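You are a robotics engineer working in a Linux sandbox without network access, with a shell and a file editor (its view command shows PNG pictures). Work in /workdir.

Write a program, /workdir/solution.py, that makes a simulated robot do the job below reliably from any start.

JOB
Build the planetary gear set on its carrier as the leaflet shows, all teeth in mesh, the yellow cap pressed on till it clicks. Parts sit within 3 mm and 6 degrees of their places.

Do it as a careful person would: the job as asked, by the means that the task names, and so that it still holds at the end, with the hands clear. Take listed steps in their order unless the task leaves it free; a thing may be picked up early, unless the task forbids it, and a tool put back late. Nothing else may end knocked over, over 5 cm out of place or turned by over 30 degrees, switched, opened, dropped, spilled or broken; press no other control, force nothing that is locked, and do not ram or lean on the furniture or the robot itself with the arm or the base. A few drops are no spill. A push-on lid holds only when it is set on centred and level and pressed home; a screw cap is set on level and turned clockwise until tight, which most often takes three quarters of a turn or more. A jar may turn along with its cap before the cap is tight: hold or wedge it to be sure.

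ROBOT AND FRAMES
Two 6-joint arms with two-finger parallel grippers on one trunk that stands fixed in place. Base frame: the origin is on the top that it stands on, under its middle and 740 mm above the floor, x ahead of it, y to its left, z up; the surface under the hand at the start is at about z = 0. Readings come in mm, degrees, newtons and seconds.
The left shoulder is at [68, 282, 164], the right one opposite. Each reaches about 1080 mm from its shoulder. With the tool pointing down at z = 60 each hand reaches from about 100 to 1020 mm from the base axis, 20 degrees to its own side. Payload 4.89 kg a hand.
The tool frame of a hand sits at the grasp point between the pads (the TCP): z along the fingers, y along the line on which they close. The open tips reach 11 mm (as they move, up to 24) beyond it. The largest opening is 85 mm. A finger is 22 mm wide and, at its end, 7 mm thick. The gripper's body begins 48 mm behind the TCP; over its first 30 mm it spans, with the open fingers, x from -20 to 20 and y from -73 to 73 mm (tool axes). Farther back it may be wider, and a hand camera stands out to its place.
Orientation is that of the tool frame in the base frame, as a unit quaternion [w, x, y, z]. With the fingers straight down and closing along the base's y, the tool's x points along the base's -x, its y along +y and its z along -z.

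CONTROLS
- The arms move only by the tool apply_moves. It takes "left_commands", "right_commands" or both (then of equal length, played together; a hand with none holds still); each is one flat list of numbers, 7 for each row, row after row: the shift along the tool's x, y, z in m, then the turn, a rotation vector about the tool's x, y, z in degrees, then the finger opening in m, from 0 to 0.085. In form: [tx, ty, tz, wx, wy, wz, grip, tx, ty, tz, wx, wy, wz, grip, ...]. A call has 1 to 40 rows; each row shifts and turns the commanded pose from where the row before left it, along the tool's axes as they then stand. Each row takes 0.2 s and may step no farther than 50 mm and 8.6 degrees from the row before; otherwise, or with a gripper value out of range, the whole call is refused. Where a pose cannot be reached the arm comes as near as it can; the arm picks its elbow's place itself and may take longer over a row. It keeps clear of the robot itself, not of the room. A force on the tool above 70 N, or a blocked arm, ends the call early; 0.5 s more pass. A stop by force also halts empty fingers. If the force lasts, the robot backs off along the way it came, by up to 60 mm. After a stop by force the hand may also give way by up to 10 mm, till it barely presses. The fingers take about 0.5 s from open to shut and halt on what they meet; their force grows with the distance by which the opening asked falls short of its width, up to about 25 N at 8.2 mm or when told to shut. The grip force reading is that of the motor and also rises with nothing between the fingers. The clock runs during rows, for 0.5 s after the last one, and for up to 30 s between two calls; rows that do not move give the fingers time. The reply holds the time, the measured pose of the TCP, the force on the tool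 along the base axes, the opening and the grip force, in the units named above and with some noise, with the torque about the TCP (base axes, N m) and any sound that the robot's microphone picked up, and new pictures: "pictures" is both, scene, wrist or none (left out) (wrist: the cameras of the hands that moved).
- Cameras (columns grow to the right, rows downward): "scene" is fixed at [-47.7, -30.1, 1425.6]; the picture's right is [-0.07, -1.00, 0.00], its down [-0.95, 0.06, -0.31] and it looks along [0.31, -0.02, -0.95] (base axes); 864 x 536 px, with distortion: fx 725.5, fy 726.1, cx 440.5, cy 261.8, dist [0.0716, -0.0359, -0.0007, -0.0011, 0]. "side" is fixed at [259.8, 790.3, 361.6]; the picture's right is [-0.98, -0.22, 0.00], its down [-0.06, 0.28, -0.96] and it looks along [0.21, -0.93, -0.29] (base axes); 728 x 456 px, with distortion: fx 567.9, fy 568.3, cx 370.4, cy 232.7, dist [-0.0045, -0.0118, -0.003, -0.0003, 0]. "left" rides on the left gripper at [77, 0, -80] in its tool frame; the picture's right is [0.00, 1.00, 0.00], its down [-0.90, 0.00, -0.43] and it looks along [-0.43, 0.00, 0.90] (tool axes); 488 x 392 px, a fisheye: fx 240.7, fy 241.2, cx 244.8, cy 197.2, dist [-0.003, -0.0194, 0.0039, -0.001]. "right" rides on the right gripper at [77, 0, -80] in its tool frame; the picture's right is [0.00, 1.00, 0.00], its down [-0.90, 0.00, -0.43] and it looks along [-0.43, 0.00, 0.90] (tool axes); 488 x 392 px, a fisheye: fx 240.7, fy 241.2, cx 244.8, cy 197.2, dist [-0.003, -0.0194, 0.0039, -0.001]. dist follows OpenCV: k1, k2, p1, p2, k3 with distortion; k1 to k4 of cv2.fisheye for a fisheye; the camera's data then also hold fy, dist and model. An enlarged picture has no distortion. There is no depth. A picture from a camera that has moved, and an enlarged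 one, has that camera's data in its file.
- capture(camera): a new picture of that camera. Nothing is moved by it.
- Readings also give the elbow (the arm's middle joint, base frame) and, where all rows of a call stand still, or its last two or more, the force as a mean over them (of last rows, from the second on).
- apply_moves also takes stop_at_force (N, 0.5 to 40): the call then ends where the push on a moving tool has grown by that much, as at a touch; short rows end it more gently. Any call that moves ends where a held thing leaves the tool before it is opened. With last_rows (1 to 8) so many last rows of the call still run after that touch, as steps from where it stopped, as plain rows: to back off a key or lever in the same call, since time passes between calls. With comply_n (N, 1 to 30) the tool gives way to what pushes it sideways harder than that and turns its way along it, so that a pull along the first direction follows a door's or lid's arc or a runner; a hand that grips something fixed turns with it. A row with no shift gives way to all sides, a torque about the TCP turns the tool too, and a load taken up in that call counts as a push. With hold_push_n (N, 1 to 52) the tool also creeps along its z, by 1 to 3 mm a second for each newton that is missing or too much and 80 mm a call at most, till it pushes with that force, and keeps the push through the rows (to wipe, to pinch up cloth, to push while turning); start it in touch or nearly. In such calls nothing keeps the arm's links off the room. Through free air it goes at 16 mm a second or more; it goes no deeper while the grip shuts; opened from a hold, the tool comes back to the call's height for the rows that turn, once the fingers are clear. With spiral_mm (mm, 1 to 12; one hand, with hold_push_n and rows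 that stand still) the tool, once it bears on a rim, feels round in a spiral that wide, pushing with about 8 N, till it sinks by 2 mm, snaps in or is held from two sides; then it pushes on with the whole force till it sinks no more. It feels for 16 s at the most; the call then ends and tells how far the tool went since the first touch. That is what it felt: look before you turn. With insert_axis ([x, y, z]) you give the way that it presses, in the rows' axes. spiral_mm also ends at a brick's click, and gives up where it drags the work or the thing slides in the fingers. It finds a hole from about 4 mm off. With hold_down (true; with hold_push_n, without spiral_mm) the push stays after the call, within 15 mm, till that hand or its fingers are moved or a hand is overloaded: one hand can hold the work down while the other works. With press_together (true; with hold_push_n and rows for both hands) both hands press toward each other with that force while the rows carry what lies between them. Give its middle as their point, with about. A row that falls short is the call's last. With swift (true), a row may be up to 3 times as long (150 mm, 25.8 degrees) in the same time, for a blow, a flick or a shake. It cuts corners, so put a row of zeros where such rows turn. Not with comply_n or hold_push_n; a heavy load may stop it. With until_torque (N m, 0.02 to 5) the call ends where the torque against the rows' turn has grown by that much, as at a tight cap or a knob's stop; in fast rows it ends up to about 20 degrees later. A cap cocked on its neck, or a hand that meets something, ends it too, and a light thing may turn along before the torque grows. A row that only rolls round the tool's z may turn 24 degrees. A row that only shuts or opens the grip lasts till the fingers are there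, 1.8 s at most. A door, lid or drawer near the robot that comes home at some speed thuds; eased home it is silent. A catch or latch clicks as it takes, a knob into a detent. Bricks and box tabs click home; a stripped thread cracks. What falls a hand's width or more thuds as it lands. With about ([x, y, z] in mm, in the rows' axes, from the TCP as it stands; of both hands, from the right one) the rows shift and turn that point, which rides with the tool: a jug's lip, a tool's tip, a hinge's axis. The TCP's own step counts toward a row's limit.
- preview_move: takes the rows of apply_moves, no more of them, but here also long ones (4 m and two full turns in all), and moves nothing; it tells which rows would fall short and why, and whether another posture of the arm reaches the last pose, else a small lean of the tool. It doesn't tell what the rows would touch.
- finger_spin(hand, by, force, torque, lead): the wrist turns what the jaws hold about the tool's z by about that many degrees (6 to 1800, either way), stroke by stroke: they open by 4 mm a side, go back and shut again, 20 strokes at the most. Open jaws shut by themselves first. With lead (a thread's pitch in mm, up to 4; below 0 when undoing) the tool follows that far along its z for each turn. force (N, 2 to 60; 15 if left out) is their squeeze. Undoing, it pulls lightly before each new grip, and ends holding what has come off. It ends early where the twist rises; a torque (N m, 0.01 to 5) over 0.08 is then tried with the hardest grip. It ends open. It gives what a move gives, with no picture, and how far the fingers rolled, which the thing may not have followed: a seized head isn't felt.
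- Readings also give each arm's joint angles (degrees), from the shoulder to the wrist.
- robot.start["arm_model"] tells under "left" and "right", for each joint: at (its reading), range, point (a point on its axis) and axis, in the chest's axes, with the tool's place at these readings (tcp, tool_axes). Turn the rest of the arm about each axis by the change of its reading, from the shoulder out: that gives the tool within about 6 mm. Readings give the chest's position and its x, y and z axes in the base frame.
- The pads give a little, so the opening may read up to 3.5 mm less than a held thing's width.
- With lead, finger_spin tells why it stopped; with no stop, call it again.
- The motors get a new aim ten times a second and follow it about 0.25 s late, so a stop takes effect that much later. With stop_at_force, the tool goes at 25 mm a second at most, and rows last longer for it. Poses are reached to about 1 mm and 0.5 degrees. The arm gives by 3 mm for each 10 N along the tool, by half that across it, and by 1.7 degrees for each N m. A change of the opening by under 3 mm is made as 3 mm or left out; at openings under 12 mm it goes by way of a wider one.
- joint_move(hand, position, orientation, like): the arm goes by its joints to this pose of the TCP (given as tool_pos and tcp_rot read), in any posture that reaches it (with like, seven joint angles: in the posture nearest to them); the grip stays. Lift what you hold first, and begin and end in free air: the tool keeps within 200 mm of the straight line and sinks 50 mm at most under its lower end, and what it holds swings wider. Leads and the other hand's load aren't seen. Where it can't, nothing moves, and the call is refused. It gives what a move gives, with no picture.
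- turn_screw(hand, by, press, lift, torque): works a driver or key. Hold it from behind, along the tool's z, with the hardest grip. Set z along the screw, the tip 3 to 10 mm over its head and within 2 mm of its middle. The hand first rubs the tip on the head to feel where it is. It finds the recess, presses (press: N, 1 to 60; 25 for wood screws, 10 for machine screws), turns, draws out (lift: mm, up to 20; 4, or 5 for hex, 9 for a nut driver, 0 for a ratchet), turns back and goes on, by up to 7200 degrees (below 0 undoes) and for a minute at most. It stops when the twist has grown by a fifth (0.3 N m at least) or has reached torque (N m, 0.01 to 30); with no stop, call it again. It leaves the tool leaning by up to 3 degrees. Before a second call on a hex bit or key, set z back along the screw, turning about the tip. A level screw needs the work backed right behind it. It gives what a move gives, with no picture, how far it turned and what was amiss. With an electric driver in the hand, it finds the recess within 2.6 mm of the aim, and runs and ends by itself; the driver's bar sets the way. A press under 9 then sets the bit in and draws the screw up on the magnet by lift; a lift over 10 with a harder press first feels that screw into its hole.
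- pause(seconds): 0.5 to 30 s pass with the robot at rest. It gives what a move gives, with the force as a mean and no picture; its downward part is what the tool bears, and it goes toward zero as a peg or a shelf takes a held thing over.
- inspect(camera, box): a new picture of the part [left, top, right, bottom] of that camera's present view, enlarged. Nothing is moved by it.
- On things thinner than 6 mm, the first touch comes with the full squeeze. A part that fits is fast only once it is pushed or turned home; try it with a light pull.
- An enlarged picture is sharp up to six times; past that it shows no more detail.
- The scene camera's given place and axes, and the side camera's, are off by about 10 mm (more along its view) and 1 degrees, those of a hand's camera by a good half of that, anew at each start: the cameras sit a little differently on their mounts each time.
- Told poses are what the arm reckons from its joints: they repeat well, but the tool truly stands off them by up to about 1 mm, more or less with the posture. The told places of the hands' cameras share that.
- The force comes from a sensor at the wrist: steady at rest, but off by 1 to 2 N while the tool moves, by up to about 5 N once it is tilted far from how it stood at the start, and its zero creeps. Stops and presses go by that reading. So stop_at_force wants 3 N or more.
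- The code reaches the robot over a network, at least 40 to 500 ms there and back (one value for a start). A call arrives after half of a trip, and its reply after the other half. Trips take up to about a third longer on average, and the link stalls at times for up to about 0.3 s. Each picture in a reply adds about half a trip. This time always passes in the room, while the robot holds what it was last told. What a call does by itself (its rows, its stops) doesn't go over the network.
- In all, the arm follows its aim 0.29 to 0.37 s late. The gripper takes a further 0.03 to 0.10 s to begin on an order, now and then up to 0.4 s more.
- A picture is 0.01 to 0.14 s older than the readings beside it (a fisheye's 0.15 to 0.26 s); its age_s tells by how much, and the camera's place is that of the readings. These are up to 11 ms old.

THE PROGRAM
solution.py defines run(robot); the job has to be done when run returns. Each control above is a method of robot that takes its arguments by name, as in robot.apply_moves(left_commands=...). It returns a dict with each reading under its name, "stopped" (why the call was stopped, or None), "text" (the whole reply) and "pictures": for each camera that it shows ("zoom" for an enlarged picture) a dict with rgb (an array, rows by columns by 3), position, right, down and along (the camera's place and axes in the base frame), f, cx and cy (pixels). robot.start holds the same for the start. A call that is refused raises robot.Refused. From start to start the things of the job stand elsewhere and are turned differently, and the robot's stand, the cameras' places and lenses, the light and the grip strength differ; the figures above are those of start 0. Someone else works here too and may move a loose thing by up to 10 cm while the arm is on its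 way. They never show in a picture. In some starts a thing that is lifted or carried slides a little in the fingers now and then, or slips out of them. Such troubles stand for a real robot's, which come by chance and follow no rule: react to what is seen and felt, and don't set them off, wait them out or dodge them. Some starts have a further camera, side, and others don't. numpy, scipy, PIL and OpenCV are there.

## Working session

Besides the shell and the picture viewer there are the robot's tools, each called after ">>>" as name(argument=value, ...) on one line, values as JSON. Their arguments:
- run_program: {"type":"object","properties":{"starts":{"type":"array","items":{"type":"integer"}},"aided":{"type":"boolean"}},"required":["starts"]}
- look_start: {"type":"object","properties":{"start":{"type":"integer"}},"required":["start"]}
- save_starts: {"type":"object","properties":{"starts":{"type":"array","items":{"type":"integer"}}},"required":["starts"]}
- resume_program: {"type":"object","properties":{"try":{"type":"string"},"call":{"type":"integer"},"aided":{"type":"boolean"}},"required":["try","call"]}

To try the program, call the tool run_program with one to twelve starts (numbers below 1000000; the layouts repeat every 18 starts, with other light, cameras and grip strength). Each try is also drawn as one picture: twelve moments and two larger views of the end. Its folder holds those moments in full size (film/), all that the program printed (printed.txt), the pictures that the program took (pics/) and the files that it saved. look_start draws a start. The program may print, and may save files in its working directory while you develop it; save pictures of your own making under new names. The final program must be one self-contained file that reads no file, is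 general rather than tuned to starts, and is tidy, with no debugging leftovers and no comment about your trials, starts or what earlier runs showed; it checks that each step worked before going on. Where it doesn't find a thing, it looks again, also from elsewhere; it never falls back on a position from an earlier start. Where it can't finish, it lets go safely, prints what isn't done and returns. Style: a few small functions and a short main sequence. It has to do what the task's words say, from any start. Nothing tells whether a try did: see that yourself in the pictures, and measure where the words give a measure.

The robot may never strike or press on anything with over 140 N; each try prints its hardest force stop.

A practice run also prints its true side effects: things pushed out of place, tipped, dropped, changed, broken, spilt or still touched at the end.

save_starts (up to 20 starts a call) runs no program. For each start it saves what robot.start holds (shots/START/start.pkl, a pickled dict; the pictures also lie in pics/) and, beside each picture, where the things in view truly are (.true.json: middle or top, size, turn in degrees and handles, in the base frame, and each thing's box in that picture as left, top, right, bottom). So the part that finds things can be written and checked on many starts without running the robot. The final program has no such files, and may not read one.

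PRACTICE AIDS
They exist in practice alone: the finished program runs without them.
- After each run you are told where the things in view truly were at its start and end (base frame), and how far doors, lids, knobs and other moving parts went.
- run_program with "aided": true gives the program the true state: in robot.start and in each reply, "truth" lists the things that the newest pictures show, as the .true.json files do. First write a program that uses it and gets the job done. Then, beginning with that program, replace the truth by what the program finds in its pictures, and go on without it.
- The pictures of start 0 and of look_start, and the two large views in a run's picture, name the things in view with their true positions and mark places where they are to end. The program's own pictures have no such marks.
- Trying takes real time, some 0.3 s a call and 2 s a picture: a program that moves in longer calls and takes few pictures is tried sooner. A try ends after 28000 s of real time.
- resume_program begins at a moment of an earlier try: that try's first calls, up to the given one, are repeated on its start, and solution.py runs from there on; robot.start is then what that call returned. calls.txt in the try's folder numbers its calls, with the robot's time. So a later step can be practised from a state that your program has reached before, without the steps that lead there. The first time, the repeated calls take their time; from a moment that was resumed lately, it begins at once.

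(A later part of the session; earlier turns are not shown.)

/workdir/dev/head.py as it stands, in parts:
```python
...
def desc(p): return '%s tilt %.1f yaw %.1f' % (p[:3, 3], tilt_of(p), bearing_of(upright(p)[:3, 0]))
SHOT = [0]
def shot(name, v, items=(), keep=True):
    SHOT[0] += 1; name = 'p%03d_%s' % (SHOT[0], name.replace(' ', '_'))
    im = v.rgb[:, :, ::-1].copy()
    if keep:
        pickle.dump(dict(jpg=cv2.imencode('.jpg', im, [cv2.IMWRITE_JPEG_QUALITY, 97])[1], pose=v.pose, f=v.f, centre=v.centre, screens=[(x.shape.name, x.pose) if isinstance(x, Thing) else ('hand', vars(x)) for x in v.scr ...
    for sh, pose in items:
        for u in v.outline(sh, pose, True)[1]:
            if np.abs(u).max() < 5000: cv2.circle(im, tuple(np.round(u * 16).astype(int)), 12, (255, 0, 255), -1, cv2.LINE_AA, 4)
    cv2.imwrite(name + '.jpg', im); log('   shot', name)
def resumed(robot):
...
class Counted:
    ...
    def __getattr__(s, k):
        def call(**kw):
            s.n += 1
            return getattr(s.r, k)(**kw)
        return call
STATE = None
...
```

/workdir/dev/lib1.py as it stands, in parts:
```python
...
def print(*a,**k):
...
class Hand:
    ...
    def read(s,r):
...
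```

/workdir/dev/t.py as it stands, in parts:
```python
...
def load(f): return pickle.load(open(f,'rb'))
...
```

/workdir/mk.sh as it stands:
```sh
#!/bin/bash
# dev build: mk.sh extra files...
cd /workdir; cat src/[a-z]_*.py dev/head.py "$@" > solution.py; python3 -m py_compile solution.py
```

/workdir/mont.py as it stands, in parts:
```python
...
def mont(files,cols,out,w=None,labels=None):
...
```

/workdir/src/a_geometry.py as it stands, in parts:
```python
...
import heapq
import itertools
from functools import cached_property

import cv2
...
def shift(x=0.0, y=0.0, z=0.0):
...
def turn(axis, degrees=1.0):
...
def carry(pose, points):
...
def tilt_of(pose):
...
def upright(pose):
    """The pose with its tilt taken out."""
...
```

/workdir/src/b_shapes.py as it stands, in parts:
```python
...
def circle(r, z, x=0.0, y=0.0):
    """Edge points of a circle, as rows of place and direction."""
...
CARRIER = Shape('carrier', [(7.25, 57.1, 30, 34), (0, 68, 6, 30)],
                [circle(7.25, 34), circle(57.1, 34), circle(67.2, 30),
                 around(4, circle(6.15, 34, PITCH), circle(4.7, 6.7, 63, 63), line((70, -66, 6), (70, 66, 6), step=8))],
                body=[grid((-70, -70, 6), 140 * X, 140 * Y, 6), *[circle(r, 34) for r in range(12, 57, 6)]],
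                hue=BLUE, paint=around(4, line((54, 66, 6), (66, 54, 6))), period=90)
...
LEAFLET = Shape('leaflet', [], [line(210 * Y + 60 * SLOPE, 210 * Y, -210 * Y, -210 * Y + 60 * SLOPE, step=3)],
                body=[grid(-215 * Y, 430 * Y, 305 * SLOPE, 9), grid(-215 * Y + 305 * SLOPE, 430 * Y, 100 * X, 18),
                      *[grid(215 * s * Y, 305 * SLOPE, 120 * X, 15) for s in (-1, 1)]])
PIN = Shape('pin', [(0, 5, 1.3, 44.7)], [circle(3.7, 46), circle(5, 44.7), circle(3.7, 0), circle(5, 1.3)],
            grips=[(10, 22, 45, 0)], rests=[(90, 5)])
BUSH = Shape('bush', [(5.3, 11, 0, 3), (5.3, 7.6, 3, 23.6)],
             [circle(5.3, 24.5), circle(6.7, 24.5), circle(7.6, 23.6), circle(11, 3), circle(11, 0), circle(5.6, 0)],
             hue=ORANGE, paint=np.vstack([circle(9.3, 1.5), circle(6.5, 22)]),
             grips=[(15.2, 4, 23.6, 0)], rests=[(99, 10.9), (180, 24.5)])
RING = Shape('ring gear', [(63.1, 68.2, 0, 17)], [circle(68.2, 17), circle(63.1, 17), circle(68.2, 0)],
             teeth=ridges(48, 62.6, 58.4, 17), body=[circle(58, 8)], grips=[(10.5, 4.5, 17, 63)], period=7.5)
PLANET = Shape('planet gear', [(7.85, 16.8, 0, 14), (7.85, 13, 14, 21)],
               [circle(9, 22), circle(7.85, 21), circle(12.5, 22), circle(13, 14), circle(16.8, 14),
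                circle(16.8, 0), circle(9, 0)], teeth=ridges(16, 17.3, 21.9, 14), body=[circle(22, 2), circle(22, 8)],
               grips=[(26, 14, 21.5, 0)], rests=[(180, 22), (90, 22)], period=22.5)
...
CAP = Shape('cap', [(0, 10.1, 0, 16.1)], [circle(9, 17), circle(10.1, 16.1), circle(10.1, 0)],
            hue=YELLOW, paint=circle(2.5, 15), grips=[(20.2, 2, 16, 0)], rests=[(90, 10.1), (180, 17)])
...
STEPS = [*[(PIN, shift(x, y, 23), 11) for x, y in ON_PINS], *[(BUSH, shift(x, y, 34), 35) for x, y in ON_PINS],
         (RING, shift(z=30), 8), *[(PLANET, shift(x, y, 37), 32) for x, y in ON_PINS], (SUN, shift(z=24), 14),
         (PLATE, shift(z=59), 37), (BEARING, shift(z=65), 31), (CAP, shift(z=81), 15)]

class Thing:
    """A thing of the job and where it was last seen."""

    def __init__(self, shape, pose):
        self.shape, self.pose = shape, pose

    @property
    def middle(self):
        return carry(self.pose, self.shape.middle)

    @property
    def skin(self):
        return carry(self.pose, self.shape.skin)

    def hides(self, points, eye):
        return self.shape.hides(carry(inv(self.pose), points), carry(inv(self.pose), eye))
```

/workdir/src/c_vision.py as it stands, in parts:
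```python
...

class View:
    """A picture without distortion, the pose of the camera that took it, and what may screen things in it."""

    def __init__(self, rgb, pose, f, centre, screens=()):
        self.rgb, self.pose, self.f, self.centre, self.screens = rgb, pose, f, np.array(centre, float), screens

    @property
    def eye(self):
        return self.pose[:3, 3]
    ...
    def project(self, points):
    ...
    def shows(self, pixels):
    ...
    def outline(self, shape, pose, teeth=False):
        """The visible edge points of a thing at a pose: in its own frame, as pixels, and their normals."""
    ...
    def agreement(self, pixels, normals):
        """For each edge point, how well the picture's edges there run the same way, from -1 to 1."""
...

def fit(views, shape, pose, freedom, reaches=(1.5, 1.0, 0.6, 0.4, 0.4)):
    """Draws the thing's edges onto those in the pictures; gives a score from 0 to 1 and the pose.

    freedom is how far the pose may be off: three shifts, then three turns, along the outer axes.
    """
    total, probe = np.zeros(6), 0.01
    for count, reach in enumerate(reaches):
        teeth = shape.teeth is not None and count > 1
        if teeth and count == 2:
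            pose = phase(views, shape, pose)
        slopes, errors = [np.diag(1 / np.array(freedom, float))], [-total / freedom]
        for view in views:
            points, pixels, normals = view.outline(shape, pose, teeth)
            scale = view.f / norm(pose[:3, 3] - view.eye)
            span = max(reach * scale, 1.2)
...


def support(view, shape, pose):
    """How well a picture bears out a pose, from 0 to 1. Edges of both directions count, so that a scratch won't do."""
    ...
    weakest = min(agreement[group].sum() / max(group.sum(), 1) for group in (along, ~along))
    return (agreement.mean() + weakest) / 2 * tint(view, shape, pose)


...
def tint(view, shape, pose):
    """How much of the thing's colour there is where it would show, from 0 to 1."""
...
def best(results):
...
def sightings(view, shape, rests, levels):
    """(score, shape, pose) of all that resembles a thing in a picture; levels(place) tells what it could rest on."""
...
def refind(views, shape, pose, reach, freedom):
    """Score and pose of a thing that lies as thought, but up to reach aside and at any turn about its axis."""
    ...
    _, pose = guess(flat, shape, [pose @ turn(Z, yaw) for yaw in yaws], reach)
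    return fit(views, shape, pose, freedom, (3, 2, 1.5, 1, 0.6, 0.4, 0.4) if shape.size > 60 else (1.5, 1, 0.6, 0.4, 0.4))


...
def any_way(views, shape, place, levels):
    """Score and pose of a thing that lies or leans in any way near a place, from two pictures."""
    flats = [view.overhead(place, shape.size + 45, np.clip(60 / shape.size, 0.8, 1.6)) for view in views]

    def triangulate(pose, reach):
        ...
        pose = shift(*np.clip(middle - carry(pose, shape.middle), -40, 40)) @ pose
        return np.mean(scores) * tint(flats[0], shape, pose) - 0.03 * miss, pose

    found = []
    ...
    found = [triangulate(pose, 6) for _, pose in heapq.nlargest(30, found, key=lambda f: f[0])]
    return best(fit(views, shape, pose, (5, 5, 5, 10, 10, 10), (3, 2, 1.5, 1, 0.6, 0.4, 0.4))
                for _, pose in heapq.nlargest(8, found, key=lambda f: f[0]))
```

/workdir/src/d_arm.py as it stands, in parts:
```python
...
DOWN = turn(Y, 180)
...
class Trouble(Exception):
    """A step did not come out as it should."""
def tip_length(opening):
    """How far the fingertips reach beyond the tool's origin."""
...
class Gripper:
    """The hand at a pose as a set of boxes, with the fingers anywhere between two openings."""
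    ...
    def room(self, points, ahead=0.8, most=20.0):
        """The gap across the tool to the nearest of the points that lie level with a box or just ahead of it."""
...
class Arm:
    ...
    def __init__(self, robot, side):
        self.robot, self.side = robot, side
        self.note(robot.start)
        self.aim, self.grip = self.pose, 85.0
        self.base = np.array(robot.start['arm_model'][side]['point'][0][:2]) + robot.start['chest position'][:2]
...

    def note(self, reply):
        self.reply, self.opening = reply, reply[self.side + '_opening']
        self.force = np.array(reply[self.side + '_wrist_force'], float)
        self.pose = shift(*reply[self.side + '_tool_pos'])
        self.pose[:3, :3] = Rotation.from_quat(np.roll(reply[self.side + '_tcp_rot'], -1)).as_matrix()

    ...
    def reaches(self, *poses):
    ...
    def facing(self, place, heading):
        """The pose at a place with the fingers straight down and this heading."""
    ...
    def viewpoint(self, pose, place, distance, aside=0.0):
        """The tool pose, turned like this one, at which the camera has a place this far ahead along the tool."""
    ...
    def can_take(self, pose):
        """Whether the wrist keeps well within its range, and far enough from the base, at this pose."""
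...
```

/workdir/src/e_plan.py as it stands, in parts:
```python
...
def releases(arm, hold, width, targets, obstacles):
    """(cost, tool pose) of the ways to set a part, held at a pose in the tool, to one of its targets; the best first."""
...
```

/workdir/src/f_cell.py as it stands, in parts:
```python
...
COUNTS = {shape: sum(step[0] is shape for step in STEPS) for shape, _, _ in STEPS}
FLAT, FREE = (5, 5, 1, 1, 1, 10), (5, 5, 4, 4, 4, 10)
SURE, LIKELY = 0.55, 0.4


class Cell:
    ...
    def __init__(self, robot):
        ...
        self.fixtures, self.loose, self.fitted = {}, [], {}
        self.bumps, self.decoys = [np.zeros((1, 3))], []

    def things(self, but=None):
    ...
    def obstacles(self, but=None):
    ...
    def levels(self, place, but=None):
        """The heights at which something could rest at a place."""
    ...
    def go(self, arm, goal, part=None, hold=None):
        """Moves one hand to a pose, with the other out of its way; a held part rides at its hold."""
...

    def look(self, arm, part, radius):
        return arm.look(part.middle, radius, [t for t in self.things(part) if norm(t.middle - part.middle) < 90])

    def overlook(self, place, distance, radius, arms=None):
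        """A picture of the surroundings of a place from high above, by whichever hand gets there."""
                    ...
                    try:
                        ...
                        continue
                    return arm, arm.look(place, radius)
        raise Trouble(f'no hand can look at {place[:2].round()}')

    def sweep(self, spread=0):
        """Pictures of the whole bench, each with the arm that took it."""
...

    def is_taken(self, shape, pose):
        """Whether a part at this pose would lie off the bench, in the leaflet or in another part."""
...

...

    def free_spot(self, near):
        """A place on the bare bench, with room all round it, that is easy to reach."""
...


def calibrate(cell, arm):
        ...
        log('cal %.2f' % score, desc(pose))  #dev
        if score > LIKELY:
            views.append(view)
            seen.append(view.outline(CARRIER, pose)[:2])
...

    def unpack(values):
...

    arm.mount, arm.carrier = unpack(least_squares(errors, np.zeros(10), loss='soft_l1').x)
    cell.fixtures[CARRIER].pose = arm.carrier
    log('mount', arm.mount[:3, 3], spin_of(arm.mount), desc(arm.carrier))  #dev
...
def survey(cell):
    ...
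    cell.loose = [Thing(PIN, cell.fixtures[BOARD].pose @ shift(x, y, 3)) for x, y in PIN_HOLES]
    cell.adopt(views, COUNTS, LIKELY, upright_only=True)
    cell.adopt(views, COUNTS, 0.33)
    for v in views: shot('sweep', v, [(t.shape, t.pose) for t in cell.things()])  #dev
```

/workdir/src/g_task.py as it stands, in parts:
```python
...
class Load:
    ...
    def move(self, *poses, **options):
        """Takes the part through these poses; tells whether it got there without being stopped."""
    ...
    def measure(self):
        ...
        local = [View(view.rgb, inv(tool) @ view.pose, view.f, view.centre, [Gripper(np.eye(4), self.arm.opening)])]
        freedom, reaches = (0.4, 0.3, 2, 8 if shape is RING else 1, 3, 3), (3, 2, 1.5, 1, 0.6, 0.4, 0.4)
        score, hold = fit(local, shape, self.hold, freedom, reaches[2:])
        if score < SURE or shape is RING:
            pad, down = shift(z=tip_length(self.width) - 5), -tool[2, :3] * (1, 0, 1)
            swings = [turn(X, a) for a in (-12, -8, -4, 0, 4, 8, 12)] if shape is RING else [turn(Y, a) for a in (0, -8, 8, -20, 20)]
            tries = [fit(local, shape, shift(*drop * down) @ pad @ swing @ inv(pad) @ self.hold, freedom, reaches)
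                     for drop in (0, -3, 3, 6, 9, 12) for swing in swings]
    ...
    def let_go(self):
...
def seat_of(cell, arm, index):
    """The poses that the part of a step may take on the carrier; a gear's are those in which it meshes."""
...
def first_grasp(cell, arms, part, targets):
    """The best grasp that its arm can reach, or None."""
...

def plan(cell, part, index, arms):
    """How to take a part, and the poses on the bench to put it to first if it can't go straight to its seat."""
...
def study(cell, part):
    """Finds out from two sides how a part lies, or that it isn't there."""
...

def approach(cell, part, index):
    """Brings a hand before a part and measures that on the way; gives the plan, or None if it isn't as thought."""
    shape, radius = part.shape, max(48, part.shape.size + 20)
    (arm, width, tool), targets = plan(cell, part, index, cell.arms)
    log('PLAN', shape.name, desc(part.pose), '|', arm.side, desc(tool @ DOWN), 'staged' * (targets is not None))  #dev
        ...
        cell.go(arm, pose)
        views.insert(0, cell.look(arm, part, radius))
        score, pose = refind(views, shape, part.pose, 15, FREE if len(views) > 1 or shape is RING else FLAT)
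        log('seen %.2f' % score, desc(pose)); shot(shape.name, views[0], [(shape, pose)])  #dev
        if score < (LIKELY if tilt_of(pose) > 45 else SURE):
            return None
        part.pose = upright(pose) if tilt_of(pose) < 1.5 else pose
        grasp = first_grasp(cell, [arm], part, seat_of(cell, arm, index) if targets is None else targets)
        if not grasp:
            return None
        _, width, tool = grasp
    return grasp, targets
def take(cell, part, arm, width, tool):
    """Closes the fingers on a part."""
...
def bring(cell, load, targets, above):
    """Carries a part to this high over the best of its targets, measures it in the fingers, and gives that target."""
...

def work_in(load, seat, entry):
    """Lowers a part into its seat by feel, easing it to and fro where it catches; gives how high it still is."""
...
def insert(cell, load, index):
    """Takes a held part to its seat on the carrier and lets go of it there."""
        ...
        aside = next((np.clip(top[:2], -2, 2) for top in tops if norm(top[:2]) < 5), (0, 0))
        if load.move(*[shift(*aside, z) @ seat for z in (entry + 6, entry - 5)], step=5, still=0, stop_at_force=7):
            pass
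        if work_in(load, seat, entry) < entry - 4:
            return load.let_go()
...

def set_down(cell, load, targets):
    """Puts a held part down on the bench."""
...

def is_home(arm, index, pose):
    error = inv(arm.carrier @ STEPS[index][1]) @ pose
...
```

View /workdir/v/a.png

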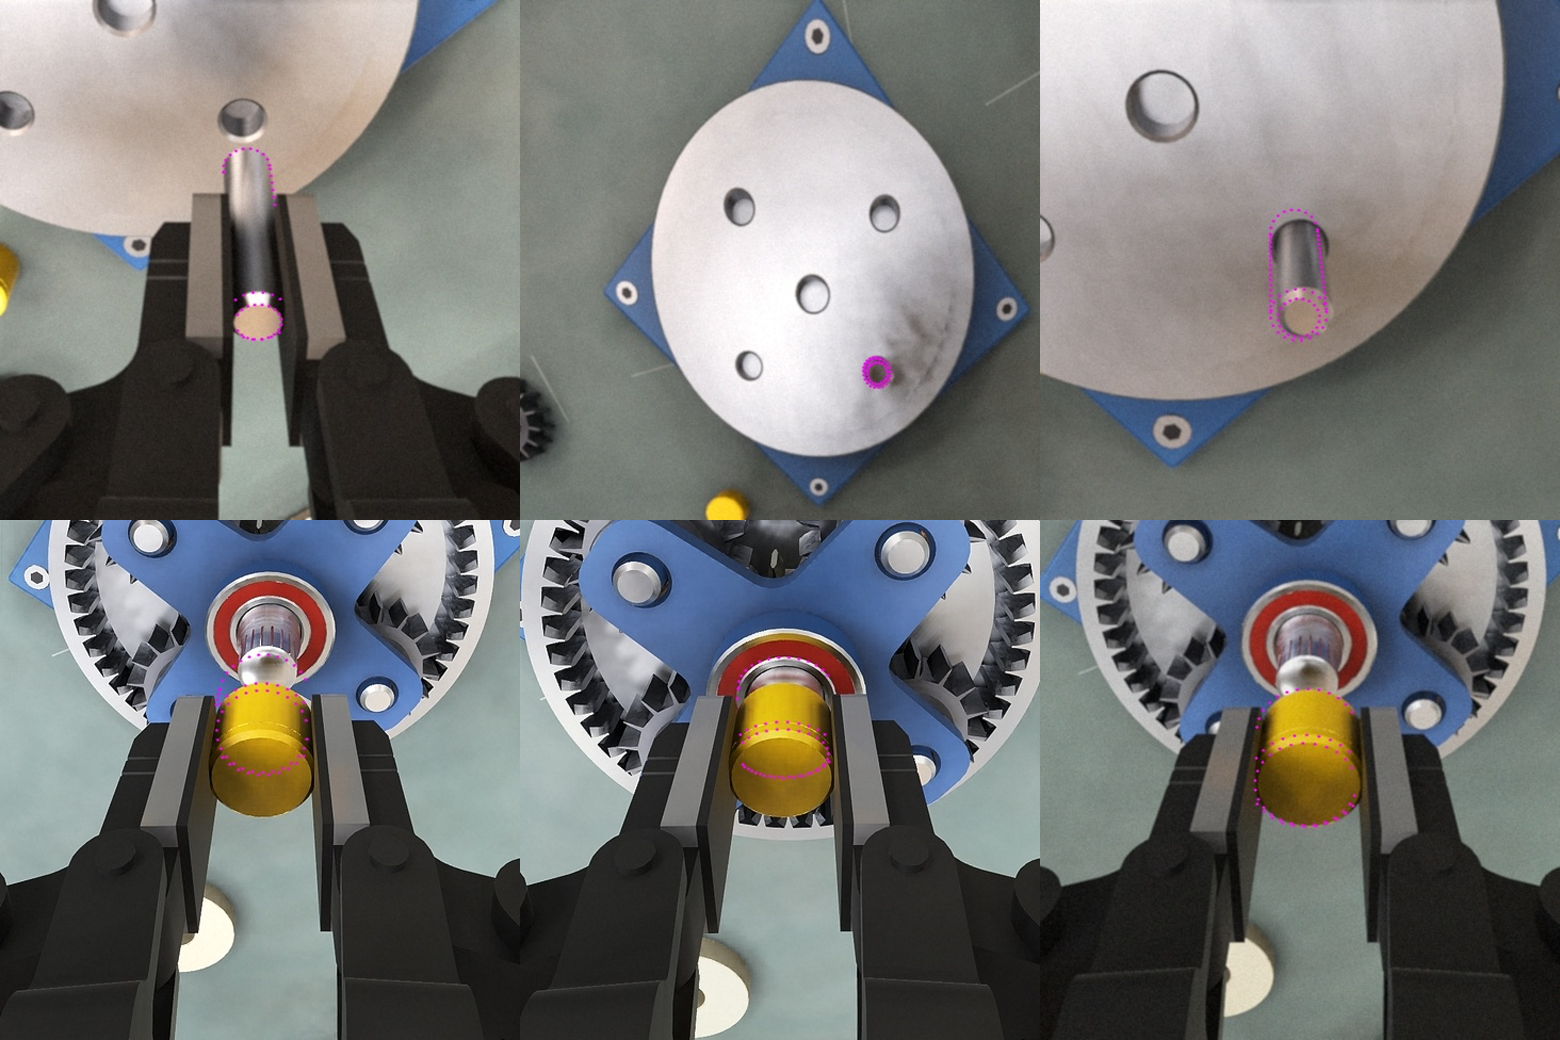

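```bash
cd /workdir && cat dev/t.py; cat > dev/o.py <<'E'
import glob, pickle, sys, re, os, time
exec(''.join(open(f).read() for f in sorted(glob.glob('/workdir/src/[a-z]_*.py'))))
exec(open('/workdir/dev/head.py').read())
def log(*a): print(*a)
KIND = {s.name: s for s in list(globals().values()) if isinstance(s, Shape)}
def shot(*a, **k): pass
def rd(f):
    d = pickle.load(open(f, 'rb')); sc = []
    for n, p in d['screens']:
        if n == 'hand':
            g = Gripper.__new__(Gripper); vars(g).update(p); sc.append(g)
        else: sc.append(Thing(KIND[n], p))
    v = View(cv2.imdecode(d['jpg'], 1)[:, :, ::-1].copy(), d['pose'], d['f'], d['centre'], sc)
    return v, [(KIND[n], p) for n, p in d['items']]
def state(run, i):
    g = {}; exec(open(f'{run}/state_{i:02d}.txt').read(), g); return g['STATE']
def draw(v, items):
    im = v.rgb[:, :, ::-1].copy()
    for sh, pose in items:
        for u in v.outline(sh, pose, True)[1]:
            if np.abs(u).max() < 5000: cv2.circle(im, tuple(np.round(u * 16).astype(int)), 12, (255, 0, 255), -1, cv2.LINE_AA, 4)
    return im
sys.path.insert(0, '/workdir')
from mont import mont
E
cat > dev/o1.py <<'E'
exec(open('/workdir/dev/o.py').read())
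for run in ['runs/014_start19','runs/014_start5','runs/014_start6']:
    fs = sorted(glob.glob(run + '/p*_seat.pkl'))
    car = np.array(state(run, 0)['arms'][0]['carrier'])
    for a, b in zip(fs[::2], fs[1::2]):
        (va, it), (vb, _) = rd(a), rd(b)
        sh, pose = it[0]
        for v in (va, vb): v.screens.append(Thing(CARRIER, car))
        idx = min((i for i in range(17) if STEPS[i][0] is sh), key=lambda i: norm((car @ STEPS[i][1] - pose)[:3, 3]))
        seat = car @ STEPS[idx][1]
        s, p = refind([va, vb], sh, seat, 4, FREE)
        out = '%s %d %.2f (%.2f %.2f) %s' % (sh.name, idx, s, support(va, sh, p), support(vb, sh, p), desc(inv(seat) @ p))
        if idx < 16:
            sh2, pl, entry = STEPS[idx + 1]
            if vb.shows(vb.project(carry(car @ pl, sh2.middle))):
                for v in (va, vb): v.screens.append(Thing(sh, p))
                s, p = best(refind([va, vb], sh2, shift(z=z) @ car @ pl, 5, FREE) for z in np.arange(0, entry + 4, 3))
                out += ' | absent %s %.2f z%.0f' % (sh2.name, s, (inv(car @ pl) @ p)[2, 3])
        print(out)
E
python3 dev/o1.py
```

```text
import sys,pickle,glob,time;sys.path[:0]=['/workdir']
from mont import mont
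for f in sorted(glob.glob('/workdir/src/[a-z]_*.py')): exec(compile(open(f).read(),f,'exec'))
np.set_printoptions(precision=2,suppress=True,linewidth=200)
def load(f): return pickle.load(open(f,'rb'))
def mk(pic,d=None):
    T=np.eye(4);T[:3,:3]=Rotation.from_matrix(np.array([pic['right'],pic['down'],pic['along']]).T).as_matrix();T[:3,3]=pic['position']
    if d is not None: T=T@shift(*d[:3])@turn(np.degrees(d[3:]))
    return View(pic['rgb'],T,pic['f'],(pic['cx'],pic['cy']))
def draw(v,items,scale=1,col=(255,0,255),crop=None):
    im=cv2.resize(v.rgb[:,:,::-1],None,fx=scale,fy=scale,interpolation=cv2.INTER_CUBIC).copy()
    for sh,pose in items:
        for u in v.outline(sh,pose,True)[1]:
            if np.abs(u).max()<5000: cv2.circle(im,tuple(np.round(((u+.5)*scale-.5)*16).astype(int)),12,col,-1,cv2.LINE_AA,4)
    return im
KIND={'planet pin':PIN,'flanged bush':BUSH,'ring gear':RING,'planet gear':PLANET,'sun gear':SUN,'carrier plate':PLATE,'ball bearing':BEARING}
def desc(p): return '%s tilt %.1f yaw %.1f'%(p[:3,3],tilt_of(p),bearing_of(upright(p)[:3,0]))
pin 0 0.30 (0.44 0.16) [-0.86 -0.99 -0.13] tilt 0.1 yaw 0.0
pin 0 0.47 (0.45 0.49) [ 0.37 -0.15 -0.16] tilt 0.4 yaw -0.0
pin 0 0.33 (0.48 0.18) [-1.16 -0.16  1.15] tilt 0.2 yaw 0.0
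pin 0 0.30 (0.43 0.16) [-2.02 -0.87  0.8 ] tilt 0.8 yaw -0.0
pin 0 0.63 (0.87 0.38) [ 0.04  0.55 -0.01] tilt 0.1 yaw -0.0
pin 1 0.64 (0.88 0.39) [0.38 0.3  0.32] tilt 0.2 yaw -0.0
pin 2 0.65 (0.86 0.45) [ 0.26  0.37 -0.13] tilt 0.3 yaw -0.0
pin 3 0.38 (0.57 0.19) [ 1.63  0.23 -1.71] tilt 0.2 yaw 0.0
bush 4 0.68 (0.78 0.57) [0.6 0.8 0. ] tilt 0.5 yaw -0.0
bush 5 0.74 (0.90 0.58) [0.33 0.41 0.48] tilt 0.5 yaw -0.0
bush 6 0.74 (0.91 0.56) [ 0.41  0.97 -0.09] tilt 0.2 yaw -0.0 | absent bush 0.00 z-2
bush 7 0.66 (0.80 0.52) [ 0.87  0.59 -0.2 ] tilt 0.3 yaw -0.0 | absent ring gear 0.00 z8
ring gear 8 0.78 (0.78 0.78) [-0.52  1.15 -0.48] tilt 0.2 yaw 0.2 | absent planet gear 0.13 z-0
planet gear 9 0.59 (0.59 0.58) [ 1.05  0.46 -0.03] tilt 0.3 yaw -11.2
planet gear 10 0.61 (0.57 0.64) [0.18 0.33 0.01] tilt 0.2 yaw -14.8
planet gear 11 0.62 (0.67 0.56) [ 0.32 -0.4  -0.67] tilt 0.5 yaw 7.5
planet gear 12 0.55 (0.51 0.58) [ 1.23  0.17 -0.35] tilt 0.5 yaw 8.6 | absent sun gear 0.06 z6
sun gear 13 0.68 (0.69 0.66) [ 0.24  0.24 -0.48] tilt 0.3 yaw 3.5 | absent carrier plate 0.00 z-0
carrier plate 14 0.73 (0.68 0.78) [1.12 0.93 0.15] tilt 0.1 yaw -0.3 | absent bearing 0.00 z-1
bearing 15 0.76 (0.84 0.68) [0.47 0.25 0.32] tilt 0.6 yaw 0.0 | absent cap 0.00 z1
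cap 16 0.72 (0.77 0.67) [0.18 1.08 1.64] tilt 1.8 yaw 0.0
cap 16 0.69 (0.84 0.54) [ 0.49  0.36 -0.43] tilt 0.6 yaw 0.0
pin 0 0.68 (0.92 0.45) [ 0.06 -0.06  0.26] tilt 0.6 yaw -0.0
pin 1 0.63 (0.73 0.52) [-0.07  0.05  0.1 ] tilt 0.3 yaw 0.0
pin 2 0.47 (0.70 0.23) [ 2.59 -0.41 -1.35] tilt 1.4 yaw -0.0 | absent pin 0.40 z0
pin 3 0.39 (0.56 0.22) [ 1.33 -0.15 -0.78] tilt 0.8 yaw 0.0
bush 4 0.73 (0.83 0.62) [ 0.67  0.51 -0.36] tilt 0.2 yaw -0.0
bush 5 0.77 (0.90 0.64) [ 0.62  0.2  -0.06] tilt 0.3 yaw -0.0
bush 6 0.76 (0.95 0.56) [ 0.87 -0.17  0.46] tilt 0.2 yaw -0.0 | absent bush 0.00 z-1
bush 7 0.76 (0.85 0.66) [0.92 0.11 0.08] tilt 0.2 yaw -0.0 | absent ring gear -0.00 z1
ring gear 8 0.78 (0.78 0.79) [-0.52 -0.07  1.21] tilt 0.1 yaw 0.0 | absent planet gear 0.13 z0
planet gear 9 0.60 (0.63 0.58) [-0.13 -0.27  1.84] tilt 0.4 yaw -11.8
planet gear 10 0.64 (0.65 0.63) [-1.24 -0.55  1.72] tilt 0.2 yaw 10.1
planet gear 11 0.60 (0.68 0.52) [-0.52 -0.8   0.87] tilt 0.4 yaw 9.9
planet gear 12 0.61 (0.65 0.57) [ 0.35 -0.95  0.82] tilt 0.3 yaw 10.3 | absent sun gear 0.07 z2
sun gear 13 0.57 (0.73 0.42) [ 0.16  0.22 -0.2 ] tilt 0.1 yaw 1.9 | absent carrier plate 0.00 z-1
carrier plate 14 0.71 (0.68 0.73) [ 0.16 -0.17  1.34] tilt 0.2 yaw 0.1 | absent bearing 0.00 z-0
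bearing 15 0.78 (0.88 0.68) [ 1.02  0.19 -0.18] tilt 1.3 yaw 0.0 | absent cap 0.00 z-0
cap 16 0.63 (0.77 0.49) [0.04 0.27 0.39] tilt 0.4 yaw -0.0
cap 16 0.70 (0.78 0.62) [ 0.7  -0.58  1.31] tilt 2.5 yaw 0.0
```

```bash
cd /workdir && cat > dev/o2.py <<'E'
exec(open('/workdir/dev/o.py').read())
ims=[]
for run,ks in [('runs/014_start19',[0,1]),('runs/014_start5',[3]),('runs/014_start6',[2,3])]:
    fs = sorted(glob.glob(run + '/p*_seat.pkl'))
    for k in ks:
      for f in fs[2*k:2*k+2]:
        v,it=rd(f); c=v.project(carry(it[0][1],Z*38)); r=v.f*22/norm(v.eye-it[0][1][:3,3])
        im=cv2.getRectSubPix(v.rgb[:,:,::-1].copy(),(int(2*r),int(2*r)),tuple(map(float,c))); print(v.rgb.shape, v.f/norm(v.eye-it[0][1][:3,3]))
        ims.append(cv2.resize(im,(300,300),interpolation=cv2.INTER_CUBIC))
mont(ims[::2]+ims[1::2],5,'v/a.png')
E
python3 dev/o2.py
```

```text
(488, 488, 3) 1.8737816158523761
(488, 488, 3) 4.371651589456677
(488, 488, 3) 1.885022768507127
(488, 488, 3) 4.343691927558657
(488, 488, 3) 1.902833704752831
(488, 488, 3) 4.230578585822883
(488, 488, 3) 2.0382810769403825
(488, 488, 3) 4.266215866313256
(488, 488, 3) 1.9153487532577447
(488, 488, 3) 4.234563675235078
```

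View /workdir/v/a.png

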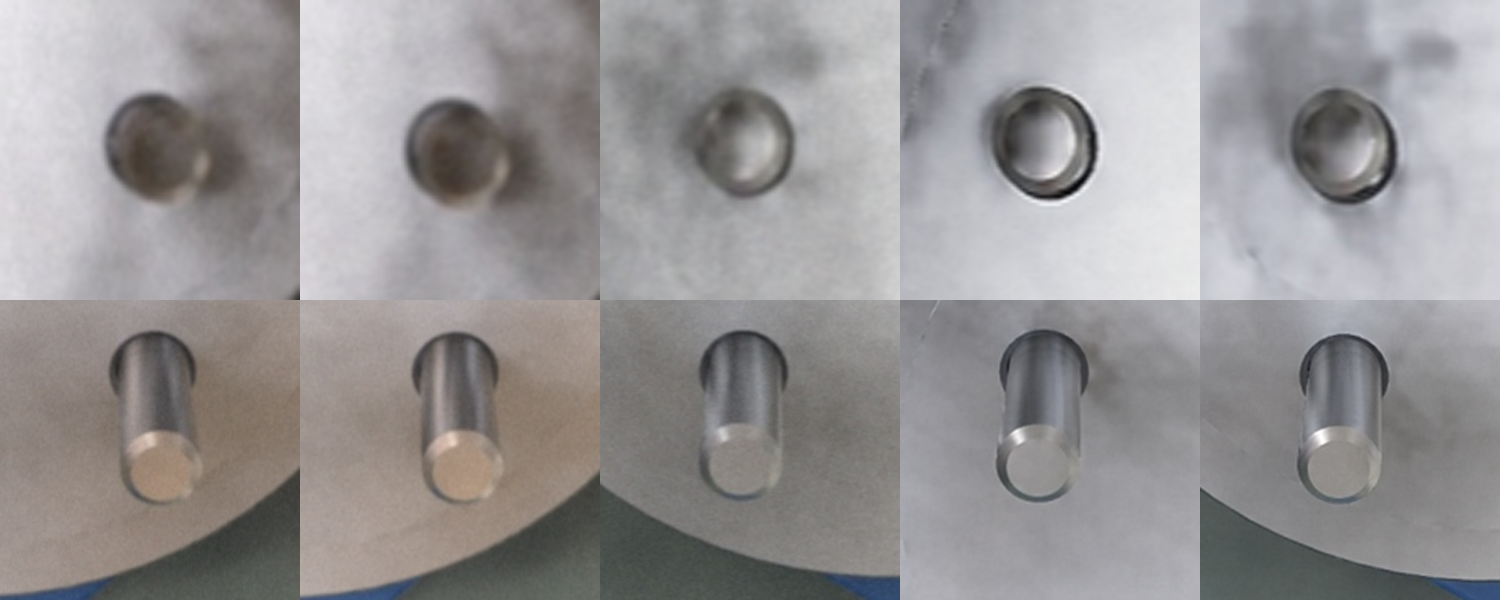

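```bash
cd /workdir && cat > dev/ed.py <<'E'
def sub(f,a,b):
    f='/workdir/src/'+f; s=open(f).read(); assert s.count(a)==1,(f,a,s.count(a)); open(f,'w').write(s.replace(a,b))
def cut(f,a,b,new):
    f='/workdir/src/'+f; s=open(f).read(); i=s.index(a); j=s.index(b,i) if b else len(s); open(f,'w').write(s[:i]+new+s[j:])
E
python3 - <<'E'
exec(open('/workdir/dev/ed.py').read())
sub('b_shapes.py',"(CAP, shift(z=81), 15)]","(CAP, shift(z=82.5), 14)]")
sub('b_shapes.py','''    """A thing of the job and where it was last seen."""

    def __init__(self, shape, pose):
        self.shape, self.pose = shape, pose
''','''    """A thing of the job, where it was last seen, and the score that it takes to recognise it there."""

    def __init__(self, shape, pose, least=0.5):
        self.shape, self.pose, self.least = shape, pose, least
''')
sub('c_vision.py',"return (agreement.mean() + weakest) / 2 * tint(view, shape, pose)","return (agreement.mean() + weakest) / 2")
sub('c_vision.py',"""    return fit(views, shape, pose, freedom, (3, 2, 1.5, 1, 0.6, 0.4, 0.4) if shape.size > 60 else (1.5, 1, 0.6, 0.4, 0.4))
""","""    score, pose = fit(views, shape, pose, freedom, WIDE if shape.size > 60 else NARROW)
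    return score * max(tint(view, shape, pose) for view in views), pose
""")
sub('c_vision.py',"def fit(views, shape, pose, freedom, reaches=(1.5, 1.0, 0.6, 0.4, 0.4)):","def fit(views, shape, pose, freedom, reaches):")
sub('c_vision.py',"""class View:""","""NARROW, WIDE = (1.5, 1, 0.6, 0.4, 0.4), (3, 2, 1.5, 1, 0.6, 0.4, 0.4)


class View:""")
sub('c_vision.py','''"""Score and pose of a thing that lies or leans in any way near a place, from two pictures."""''','''"""(score, pose) of the likeliest ways in which a thing lies or leans near a place, from two pictures."""''')
cut('c_vision.py',"    return best(fit(views, shape, pose, (5, 5, 5, 10, 10, 10)",None,"""    found = [fit(views, shape, pose, (5, 5, 5, 10, 10, 10), WIDE) for _, pose in heapq.nlargest(10, found, key=lambda f: f[0])]
    return [(score * max(tint(view, shape, pose) for view in views), pose) for score, pose in found]


""")
sub('c_vision.py',"""        return np.mean(scores) * tint(flats[0], shape, pose) - 0.03 * miss, pose
""","""        depth = max(0, -carry(pose, shape.skin)[:, 2].min() - 2)
        return np.mean(scores) * tint(flats[0], shape, pose) - 0.03 * (miss + depth), pose
""")
sub('d_arm.py',"""        self.note(robot.start)
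        self.aim, self.grip""","""        self.clicked = False
        self.note(robot.start)
        self.aim, self.grip""")
sub('d_arm.py',"""        self.force = np.array(reply[self.side + '_wrist_force'], float)
""","""        self.force = np.array(reply[self.side + '_wrist_force'], float)  #dev
        self.clicked |= bool(re.search('heard.*(click|snap)', reply['text']))
""")
sub('a_geometry.py',"import itertools\n","import itertools\nimport re\n")

sub('f_cell.py',"self.bumps, self.decoys = [np.zeros((1, 3))], []","self.bumps = [np.zeros((1, 3))]")
cut('f_cell.py',"    def look(self, arm, part, radius):","    def overlook",'''    def look(self, arm, place, radius, but=None):
        return arm.look(place, radius, [t for t in self.things(but) if norm(t.middle - place) < 90 and t.shape.drums])

''')
sub('f_cell.py',"return arm, arm.look(place, radius)","return arm, self.look(arm, place, radius) if radius < 120 else arm.look(place, radius)")
cut('f_cell.py',"    def is_taken","    def free_spot",'''    def is_free(self, shape, pose, spread=0.0):
        """Whether a part at this pose would be on the bench, and not in the leaflet or in another part."""
        middle = carry(pose, shape.middle)
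        x, y, _ = carry(inv(self.fixtures[LEAFLET].pose), middle)
        others = [t for t in self.loose if (t.shape is RING) == (shape is RING)]
        others += [t for t in self.fitted.values() if (t.shape.hue, t.shape.period) == (shape.hue, shape.period)]
        return not (x > 0 and abs(y) < 240 or middle[0] < -60 or abs(middle[1]) > 680
                    or carry(pose, shape.skin)[:, 2].min() < -4
                    or shape is RING and norm(middle[:2] - self.fixtures[CARRIER].pose[:2, 3]) < 15 and middle[2] < 30
                    or any(norm((t.middle - middle)[:2]) < 9 + spread * max(t.shape.size, shape.size) for t in others))

    def missing(self, shape):
        return COUNTS[shape] - sum(thing.shape is shape for thing in self.things())

    def candidates(self, views, shapes, upright_only=False):
        """(score, shape, pose) of all that resembles a missing part of these kinds, the surest first."""
        found = [sighting for view in views for shape in shapes if self.missing(shape)
                 for sighting in sightings(view, shape, [r for r in shape.rests if not (r[0] and upright_only)], self.levels)]
        return sorted(found, key=lambda sighting: -sighting[0])

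    def adopt(self, candidates, least):
        for score, shape, pose in candidates:
            if score > least and self.missing(shape) and self.is_free(shape, pose, 0.35):
                log('adopt', shape.name, '%.2f' % score, desc(pose))  #dev
                self.loose.append(Thing(shape, pose))

''')
sub('f_cell.py',"        if score > LIKELY:\n            views.append(view)","        if score > 0.22:\n            views.append(view)")
sub('f_cell.py',"""    arm.mount, arm.carrier = unpack(least_squares(errors, np.zeros(10), loss='soft_l1').x)
""","""    solution = least_squares(errors, np.zeros(10), loss='soft_l1')
    arm.mount, arm.carrier = unpack(solution.x)
    log('cal rms %.2f' % solution.fun.std())  #dev
""")
sub('f_cell.py',"""    cell.adopt(views, COUNTS, LIKELY, upright_only=True)
    cell.adopt(views, COUNTS, 0.33)
""","""    cell.adopt(cell.candidates(views, COUNTS, upright_only=True), 0.4)
    cell.adopt(cell.candidates(views, COUNTS), 0.33)
""")
sub('f_cell.py',"SURE, LIKELY = 0.55, 0.4\n","SURE, LIKELY = 0.5, 0.3\n")
open('/workdir/src/f_cell.py','a').write('''def study(cell, shape, place):
    """Finds out from two sides how a part lies near a place; gives None if there is none."""
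    radius = shape.size + 40
    arm, first = cell.overlook(place, max(200, 2.6 * radius), radius)
    for aside in (70 * Y, -70 * Y, 70 * X, -70 * X):
        pose = arm.aim @ shift(*aside)
        if arm.can_take(pose) and Gripper(pose, 85).room(cell.obstacles(), ahead=10) > 8 and arm.reaches(pose):
            break
    cell.go(arm, pose)
    views = [first, cell.look(arm, place, radius)]
    score, pose = best([(0, None)] + [f for f in any_way(views, shape, place, cell.levels(place)) if cell.is_free(shape, f[1])])
    log('study', shape.name, place, '%.2f' % score, desc(pose) if score else ''); [shot('study', v, [(shape, pose)] if score else []) for v in views]  #dev
    return Thing(shape, pose, least=0.6 * score) if score > LIKELY else None


def search(cell, shape, near):
    """Looks for a part of this kind round a place, then all over the bench, then from elsewhere."""
    looks = [lambda: [cell.overlook(near * (1, 1, 0), 300, 150)]] * (near is not None)
    for look in looks + [cell.sweep, lambda: cell.sweep(70)]:
        views = [view for _, view in look()]
        for v in views: shot('search', v)  #dev
        hints = [(score, carry(pose, shape.middle)) for score, _, pose in cell.candidates(views, [shape])
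                 if score > 0.12 and cell.is_free(shape, pose)]
        log('hints', [('%.2f' % s, p.round()) for s, p in hints[:5]])  #dev
        hints += [(LIKELY, np.r_[near[:2], cell.levels(near)[-1] + 12])] if look in looks else []
        for _ in range(4):
            if hints:
                _, place = best(hints)
                hints = [hint for hint in hints if norm((hint[1] - place)[:2]) > 20]
                if part := study(cell, shape, place):
                    return cell.loose.append(part)
    raise Trouble(f'found no {shape.name}')


''')

sub('g_task.py',"""        freedom, reaches = (0.4, 0.3, 2, 8 if shape is RING else 1, 3, 3), (3, 2, 1.5, 1, 0.6, 0.4, 0.4)
        score, hold = fit(local, shape, self.hold, freedom, reaches[2:])
""","""        freedom = (0.4, 0.3, 2, 8 if shape is RING else 1, 3, 3)
        score, hold = fit(local, shape, self.hold, freedom, NARROW)
""")
sub('g_task.py',"inv(pad) @ self.hold, freedom, reaches)","inv(pad) @ self.hold, freedom, WIDE)")
cut('g_task.py',"def plan(cell","def approach",'''def parkings(cell, part):
    """Sets of poses on the bare bench for a part: upright, on its side, or else turned as it is."""
    spot, shape = cell.free_spot(part.middle), part.shape
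    postures = [turn(Y, tilt) for tilt, _ in shape.rests if 0 < tilt < 180]
    for rolls, posture in [(1, np.eye(4))] + [(36, posture) for posture in postures] + [(1, part.pose)]:
        rest = shift(*-carry(posture, shape.middle)[:2], -carry(posture, shape.skin)[:, 2].min()) @ posture
        yield np.array([shift(*spot) @ turn(Z, yaw) @ rest @ turn(Z, 10 * roll)
                        for yaw in range(0, 360, 15 if rolls == 1 else 30) for roll in range(rolls)])


def plan(cell, part, index):
    """How to take a part, and the poses on the bench to put it to first if it can't go straight to its seat."""
    for targets in itertools.chain([None], parkings(cell, part)):
        if grasp := first_grasp(cell, cell.arms, part, seat_of(cell, cell.arms[0], index) if targets is None else targets):
            return grasp, targets
    raise Trouble(f'found no way to take the {part.shape.name}')


class Lost(Trouble):
    def __init__(self, cell, part):
        super().__init__(f'the {part.shape.name} is not where it was')
        cell.loose.remove(part)
        self.place = part.middle


''')
sub('g_task.py','''"""Brings a hand before a part and measures that on the way; gives the plan, or None if it isn't as thought."""''','''"""Brings a hand before a part and measures that on the way; gives the grasp, and the poses to park it in, if any."""''')
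sub('g_task.py',"plan(cell, part, index, cell.arms)","plan(cell, part, index)")
sub('g_task.py',"views.insert(0, cell.look(arm, part, radius))","views.insert(0, cell.look(arm, part.middle, radius, part))")
sub('g_task.py',"""        if score < (LIKELY if tilt_of(pose) > 45 else SURE):
            return None
""","""        if score < part.least:
            raise Lost(cell, part)
""")
sub('g_task.py',"""        if not grasp:
            return None
        _, width""","""        if not grasp:
            raise Trouble(f'the {arm.side} hand cannot take the {shape.name} after all')
        _, width""")
sub('g_task.py',"""        if load.move(*[shift(*aside, z) @ seat for z in (entry + 6, entry - 5)], step=5, still=0, stop_at_force=7):
            pass
""","""        load.move(*[shift(*aside, z) @ seat for z in (entry + 6, entry - 5)], step=5, still=0, stop_at_force=7)
""")
cut('g_task.py',"def set_down","def is_home",'''def set_down(cell, load, *choices):
    """Puts a held part down on the bench, in the first set of poses that can be reached."""
    for targets in choices:
        if next(releases(load.arm, load.hold, load.width, targets, cell.obstacles(load.part)), None):
            break
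    target = bring(cell, load, targets, 25)
    load.move(shift(z=-4) @ target, step=3, stop_at_force=4)
    load.let_go()
    load.part.pose = target


def inspect_seat(cell, arm, index):
    """Looks from two sides for the part of a step on the axis of its seat; gives its pose there, or None."""
    shape, place, entry = STEPS[index]
    seat, middle = Thing(shape, arm.carrier @ place), carry(arm.carrier, 50 * Z)
    screens, views, arm.grip = [cell.fixtures[CARRIER], *cell.fitted.values()], [], 85.0
    heading = np.clip(arm.heading(arm.aim), -60, 60)
    for centre, radius, swing in ((seat.middle, max(50, shape.size + 15), 0), (middle, 78, -np.copysign(75, heading))):
        cell.go(arm, arm.viewpoint(arm.facing(centre, heading + swing), np.r_[centre[:2], 60], 190, 70))
        views.append(arm.look(centre, radius, screens))
    score, pose = refind(views, shape, seat.pose, 4, FREE)
    if score < SURE:
        score, pose = best(refind(views, shape, shift(z=z) @ seat.pose, 5, FREE) for z in np.arange(0, entry + 4, 3))
    log('SEAT', shape.name, '%.2f' % score, desc(inv(seat.pose) @ pose)); [shot('seat', v, [(shape, pose)]) for v in views]  #dev
    for thing in cell.fitted.values():
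        if thing.shape in (PIN, RING, PLANET) and shape in (PIN, BUSH, RING, PLANET):
            views[1].screens = [t for t in screens if t is not thing] + [Thing(shape, pose)]
            s, p = refind(views[1:], thing.shape, thing.pose, 3, (2, 2, 0.2, 0.3, 0.3, 10))
            log('     also', thing.shape.name, '%.2f' % s, desc(inv(arm.carrier) @ p))  #dev
            thing.pose = p if s > 0.4 else thing.pose
    return pose if score > LIKELY else None


''')
cut('g_task.py',"def is_home","def run",'''def offset(cell, index, pose):
    """How far a part is from its seat: aside, above, and tilted."""
    error = inv(cell.fixtures[CARRIER].pose @ STEPS[index][1]) @ pose
    return norm(error[:2, 3]), error[2, 3], tilt_of(error)


def check_in(cell, part):
    """Counts a part as fitted if it is in a seat for its kind."""
    for index, (shape, _, _) in enumerate(STEPS):
        aside, above, tilt = offset(cell, index, part.pose)
        if shape is part.shape and index not in cell.fitted and aside < 3.5 and above < (9 if shape is CAP else 2.5) and tilt < 5:
            cell.loose.remove(part)
            cell.fitted[index] = part


def attempt(cell, part, index):
    """One try at a step: takes a part and puts it into its seat, or onto the bench to be taken anew."""
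    (arm, width, tool), targets = approach(cell, part, index)
    aside, above, tilt = offset(cell, index, part.pose)
    load = take(cell, part, arm, width, tool)
    try:
        if aside < 3 and tilt < 6 and above < STEPS[index][2] - 4:
            work_in(load, shift(z=-above) @ upright(load.pose))
            load.let_go()
        else:
            load.move(shift(z=20) @ load.pose, step=8, still=0)
            if targets is not None:
                return set_down(cell, load, targets, *parkings(cell, part))
            insert(cell, load, index)
    except Trouble as trouble:
        log('TROUBLE', trouble)  #dev
        if arm.opening > load.width - 4:
            return set_down(cell, load, *parkings(cell, part))
        arm.move(shift(z=40) @ arm.aim, step=15)
    pose = inspect_seat(cell, arm, index) if offset(cell, index, part.pose)[0] < 25 else None
    if pose is None:
        raise Lost(cell, part)
    part.pose, part.least = pose, LIKELY
    check_in(cell, part)


def install(cell, index):
    """Tries till the part of a step is seen to sit in its place."""
    shape, near = STEPS[index][0], None
    for _ in range(12):
        if index in cell.fitted:
            return
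        try:
            parts = [thing for thing in cell.loose if thing.shape is shape]
            if near is not None or not parts:
                place, near = near, None
                search(cell, shape, place)
                check_in(cell, cell.loose[-1])
            else:
                attempt(cell, min(parts, key=lambda part: offset(cell, index, part.pose)[0]), index)
        except Lost as lost:
            log('LOST', lost, lost.place)  #dev
            near = lost.place
        except Trouble as trouble:
            log('TROUBLE', trouble)  #dev
    if index not in cell.fitted:
        raise Trouble(f'could not fit the {shape.name}')


def press_cap(cell):
    """Presses on the cap with the shut fingers, till it has clicked and is down."""
    top = carry(cell.fitted[len(STEPS) - 1].pose, CAP.height * Z)
    arm = min(cell.arms, key=lambda arm: norm(arm.pose[:3, 3] - top))
    home = arm.facing(np.r_[top[:2], STEPS[-1][1][2, 3] + CAP.height + tip_length(0)], 0)
    arm.grip = 0.0
    cell.go(arm, shift(z=25) @ home)
    for force in (25, 40):
        arm.move(shift(z=-15) @ home, step=3, stop_at_force=force)
        above, clicked = arm.pose[2, 3] - home[2, 3], any(hand.clicked for hand in cell.arms)
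        log('PRESS', force, '%.1f' % above, clicked)  #dev
        arm.move(shift(z=25) @ home)
        if clicked and abs(above) < 2.5:
            return
    raise Trouble('the cap is not down' if abs(above) > 2.5 else 'the cap is down, but no click was heard')


''')
sub('g_task.py',"def work_in(load, seat, entry):","def work_in(load, seat):")
sub('g_task.py',"work_in(load, seat, entry) < entry - 4","work_in(load, seat) < entry - 4")
E
./mk.sh; python3 - <<'E'
exec(open('/workdir/dev/o.py').read())
for f in [sorted(glob.glob('runs/014_start6/*held.pkl'))[-2], sorted(glob.glob('runs/014_start5/*held.pkl'))[-1]]:
    v,it=rd(f); tool=v.screens[0].pose
    local = [View(v.rgb, inv(tool) @ v.pose, v.f, v.centre, [Gripper(np.eye(4), 20)])]
    s,h=fit(local,CAP,shift(z=26.6)@DOWN,(0.4,0.3,2,1,3,3),NARROW); print(s,desc(h@DOWN), tint(local[0],CAP,h))
E
```

```text
0.8118706762924377 [-0.08  0.16 27.3 ] tilt 0.5 yaw -0.0 0.1
0.48640922448867346 [-0.01  0.21 27.77] tilt 0.9 yaw -0.1 0.1
```

```bash
cd /workdir && python3 - <<'E'
s=open('dev/head.py').read()
s=s.replace("            return getattr(s.r, k)(**kw)\n","            r = getattr(s.r, k)(**kw)\n            if r.get('truth'): TRUTH[:] = r['truth']\n            return r\n")
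s=s.replace("SHOT = [0]\n","SHOT, TRUTH = [0], []\n")
s=s.replace("items=[(s.name, p) for s, p in items])","items=[(s.name, p) for s, p in items], truth=list(TRUTH))")
s=s.replace("log('   shot', name)","log('   shot', name, [(t['name'], t['centre'], t['tilt']) for t in TRUTH if t['tilt'] > 5] or '')")
open('dev/head.py','w').write(s)
E
./mk.sh; cat > dev/rep.sh <<'E'
#!/bin/bash
# short report of runs
for d in "$@"; do echo "== $d $(tail -1 $d/printed.txt | cut -c1-100)"; grep -n 'STEP\|LOST\|TROUBLE\|^study\|^hints\|PRESS\|staged\|left the tool\|rms\|^held .* \(-\?[3-9]\|1[0-9]\)\.[0-9]* *\] turned' $d/log.txt | sed 's/  */ /g' | awk '/STEP/{st=$2; next} {print "  s" st, $0}' | sed 's/miss.*open/open/;s/array//g' | cut -c1-170 | head -${N:-24}; done
E
chmod +x dev/rep.sh
```

```text
(no output)
```

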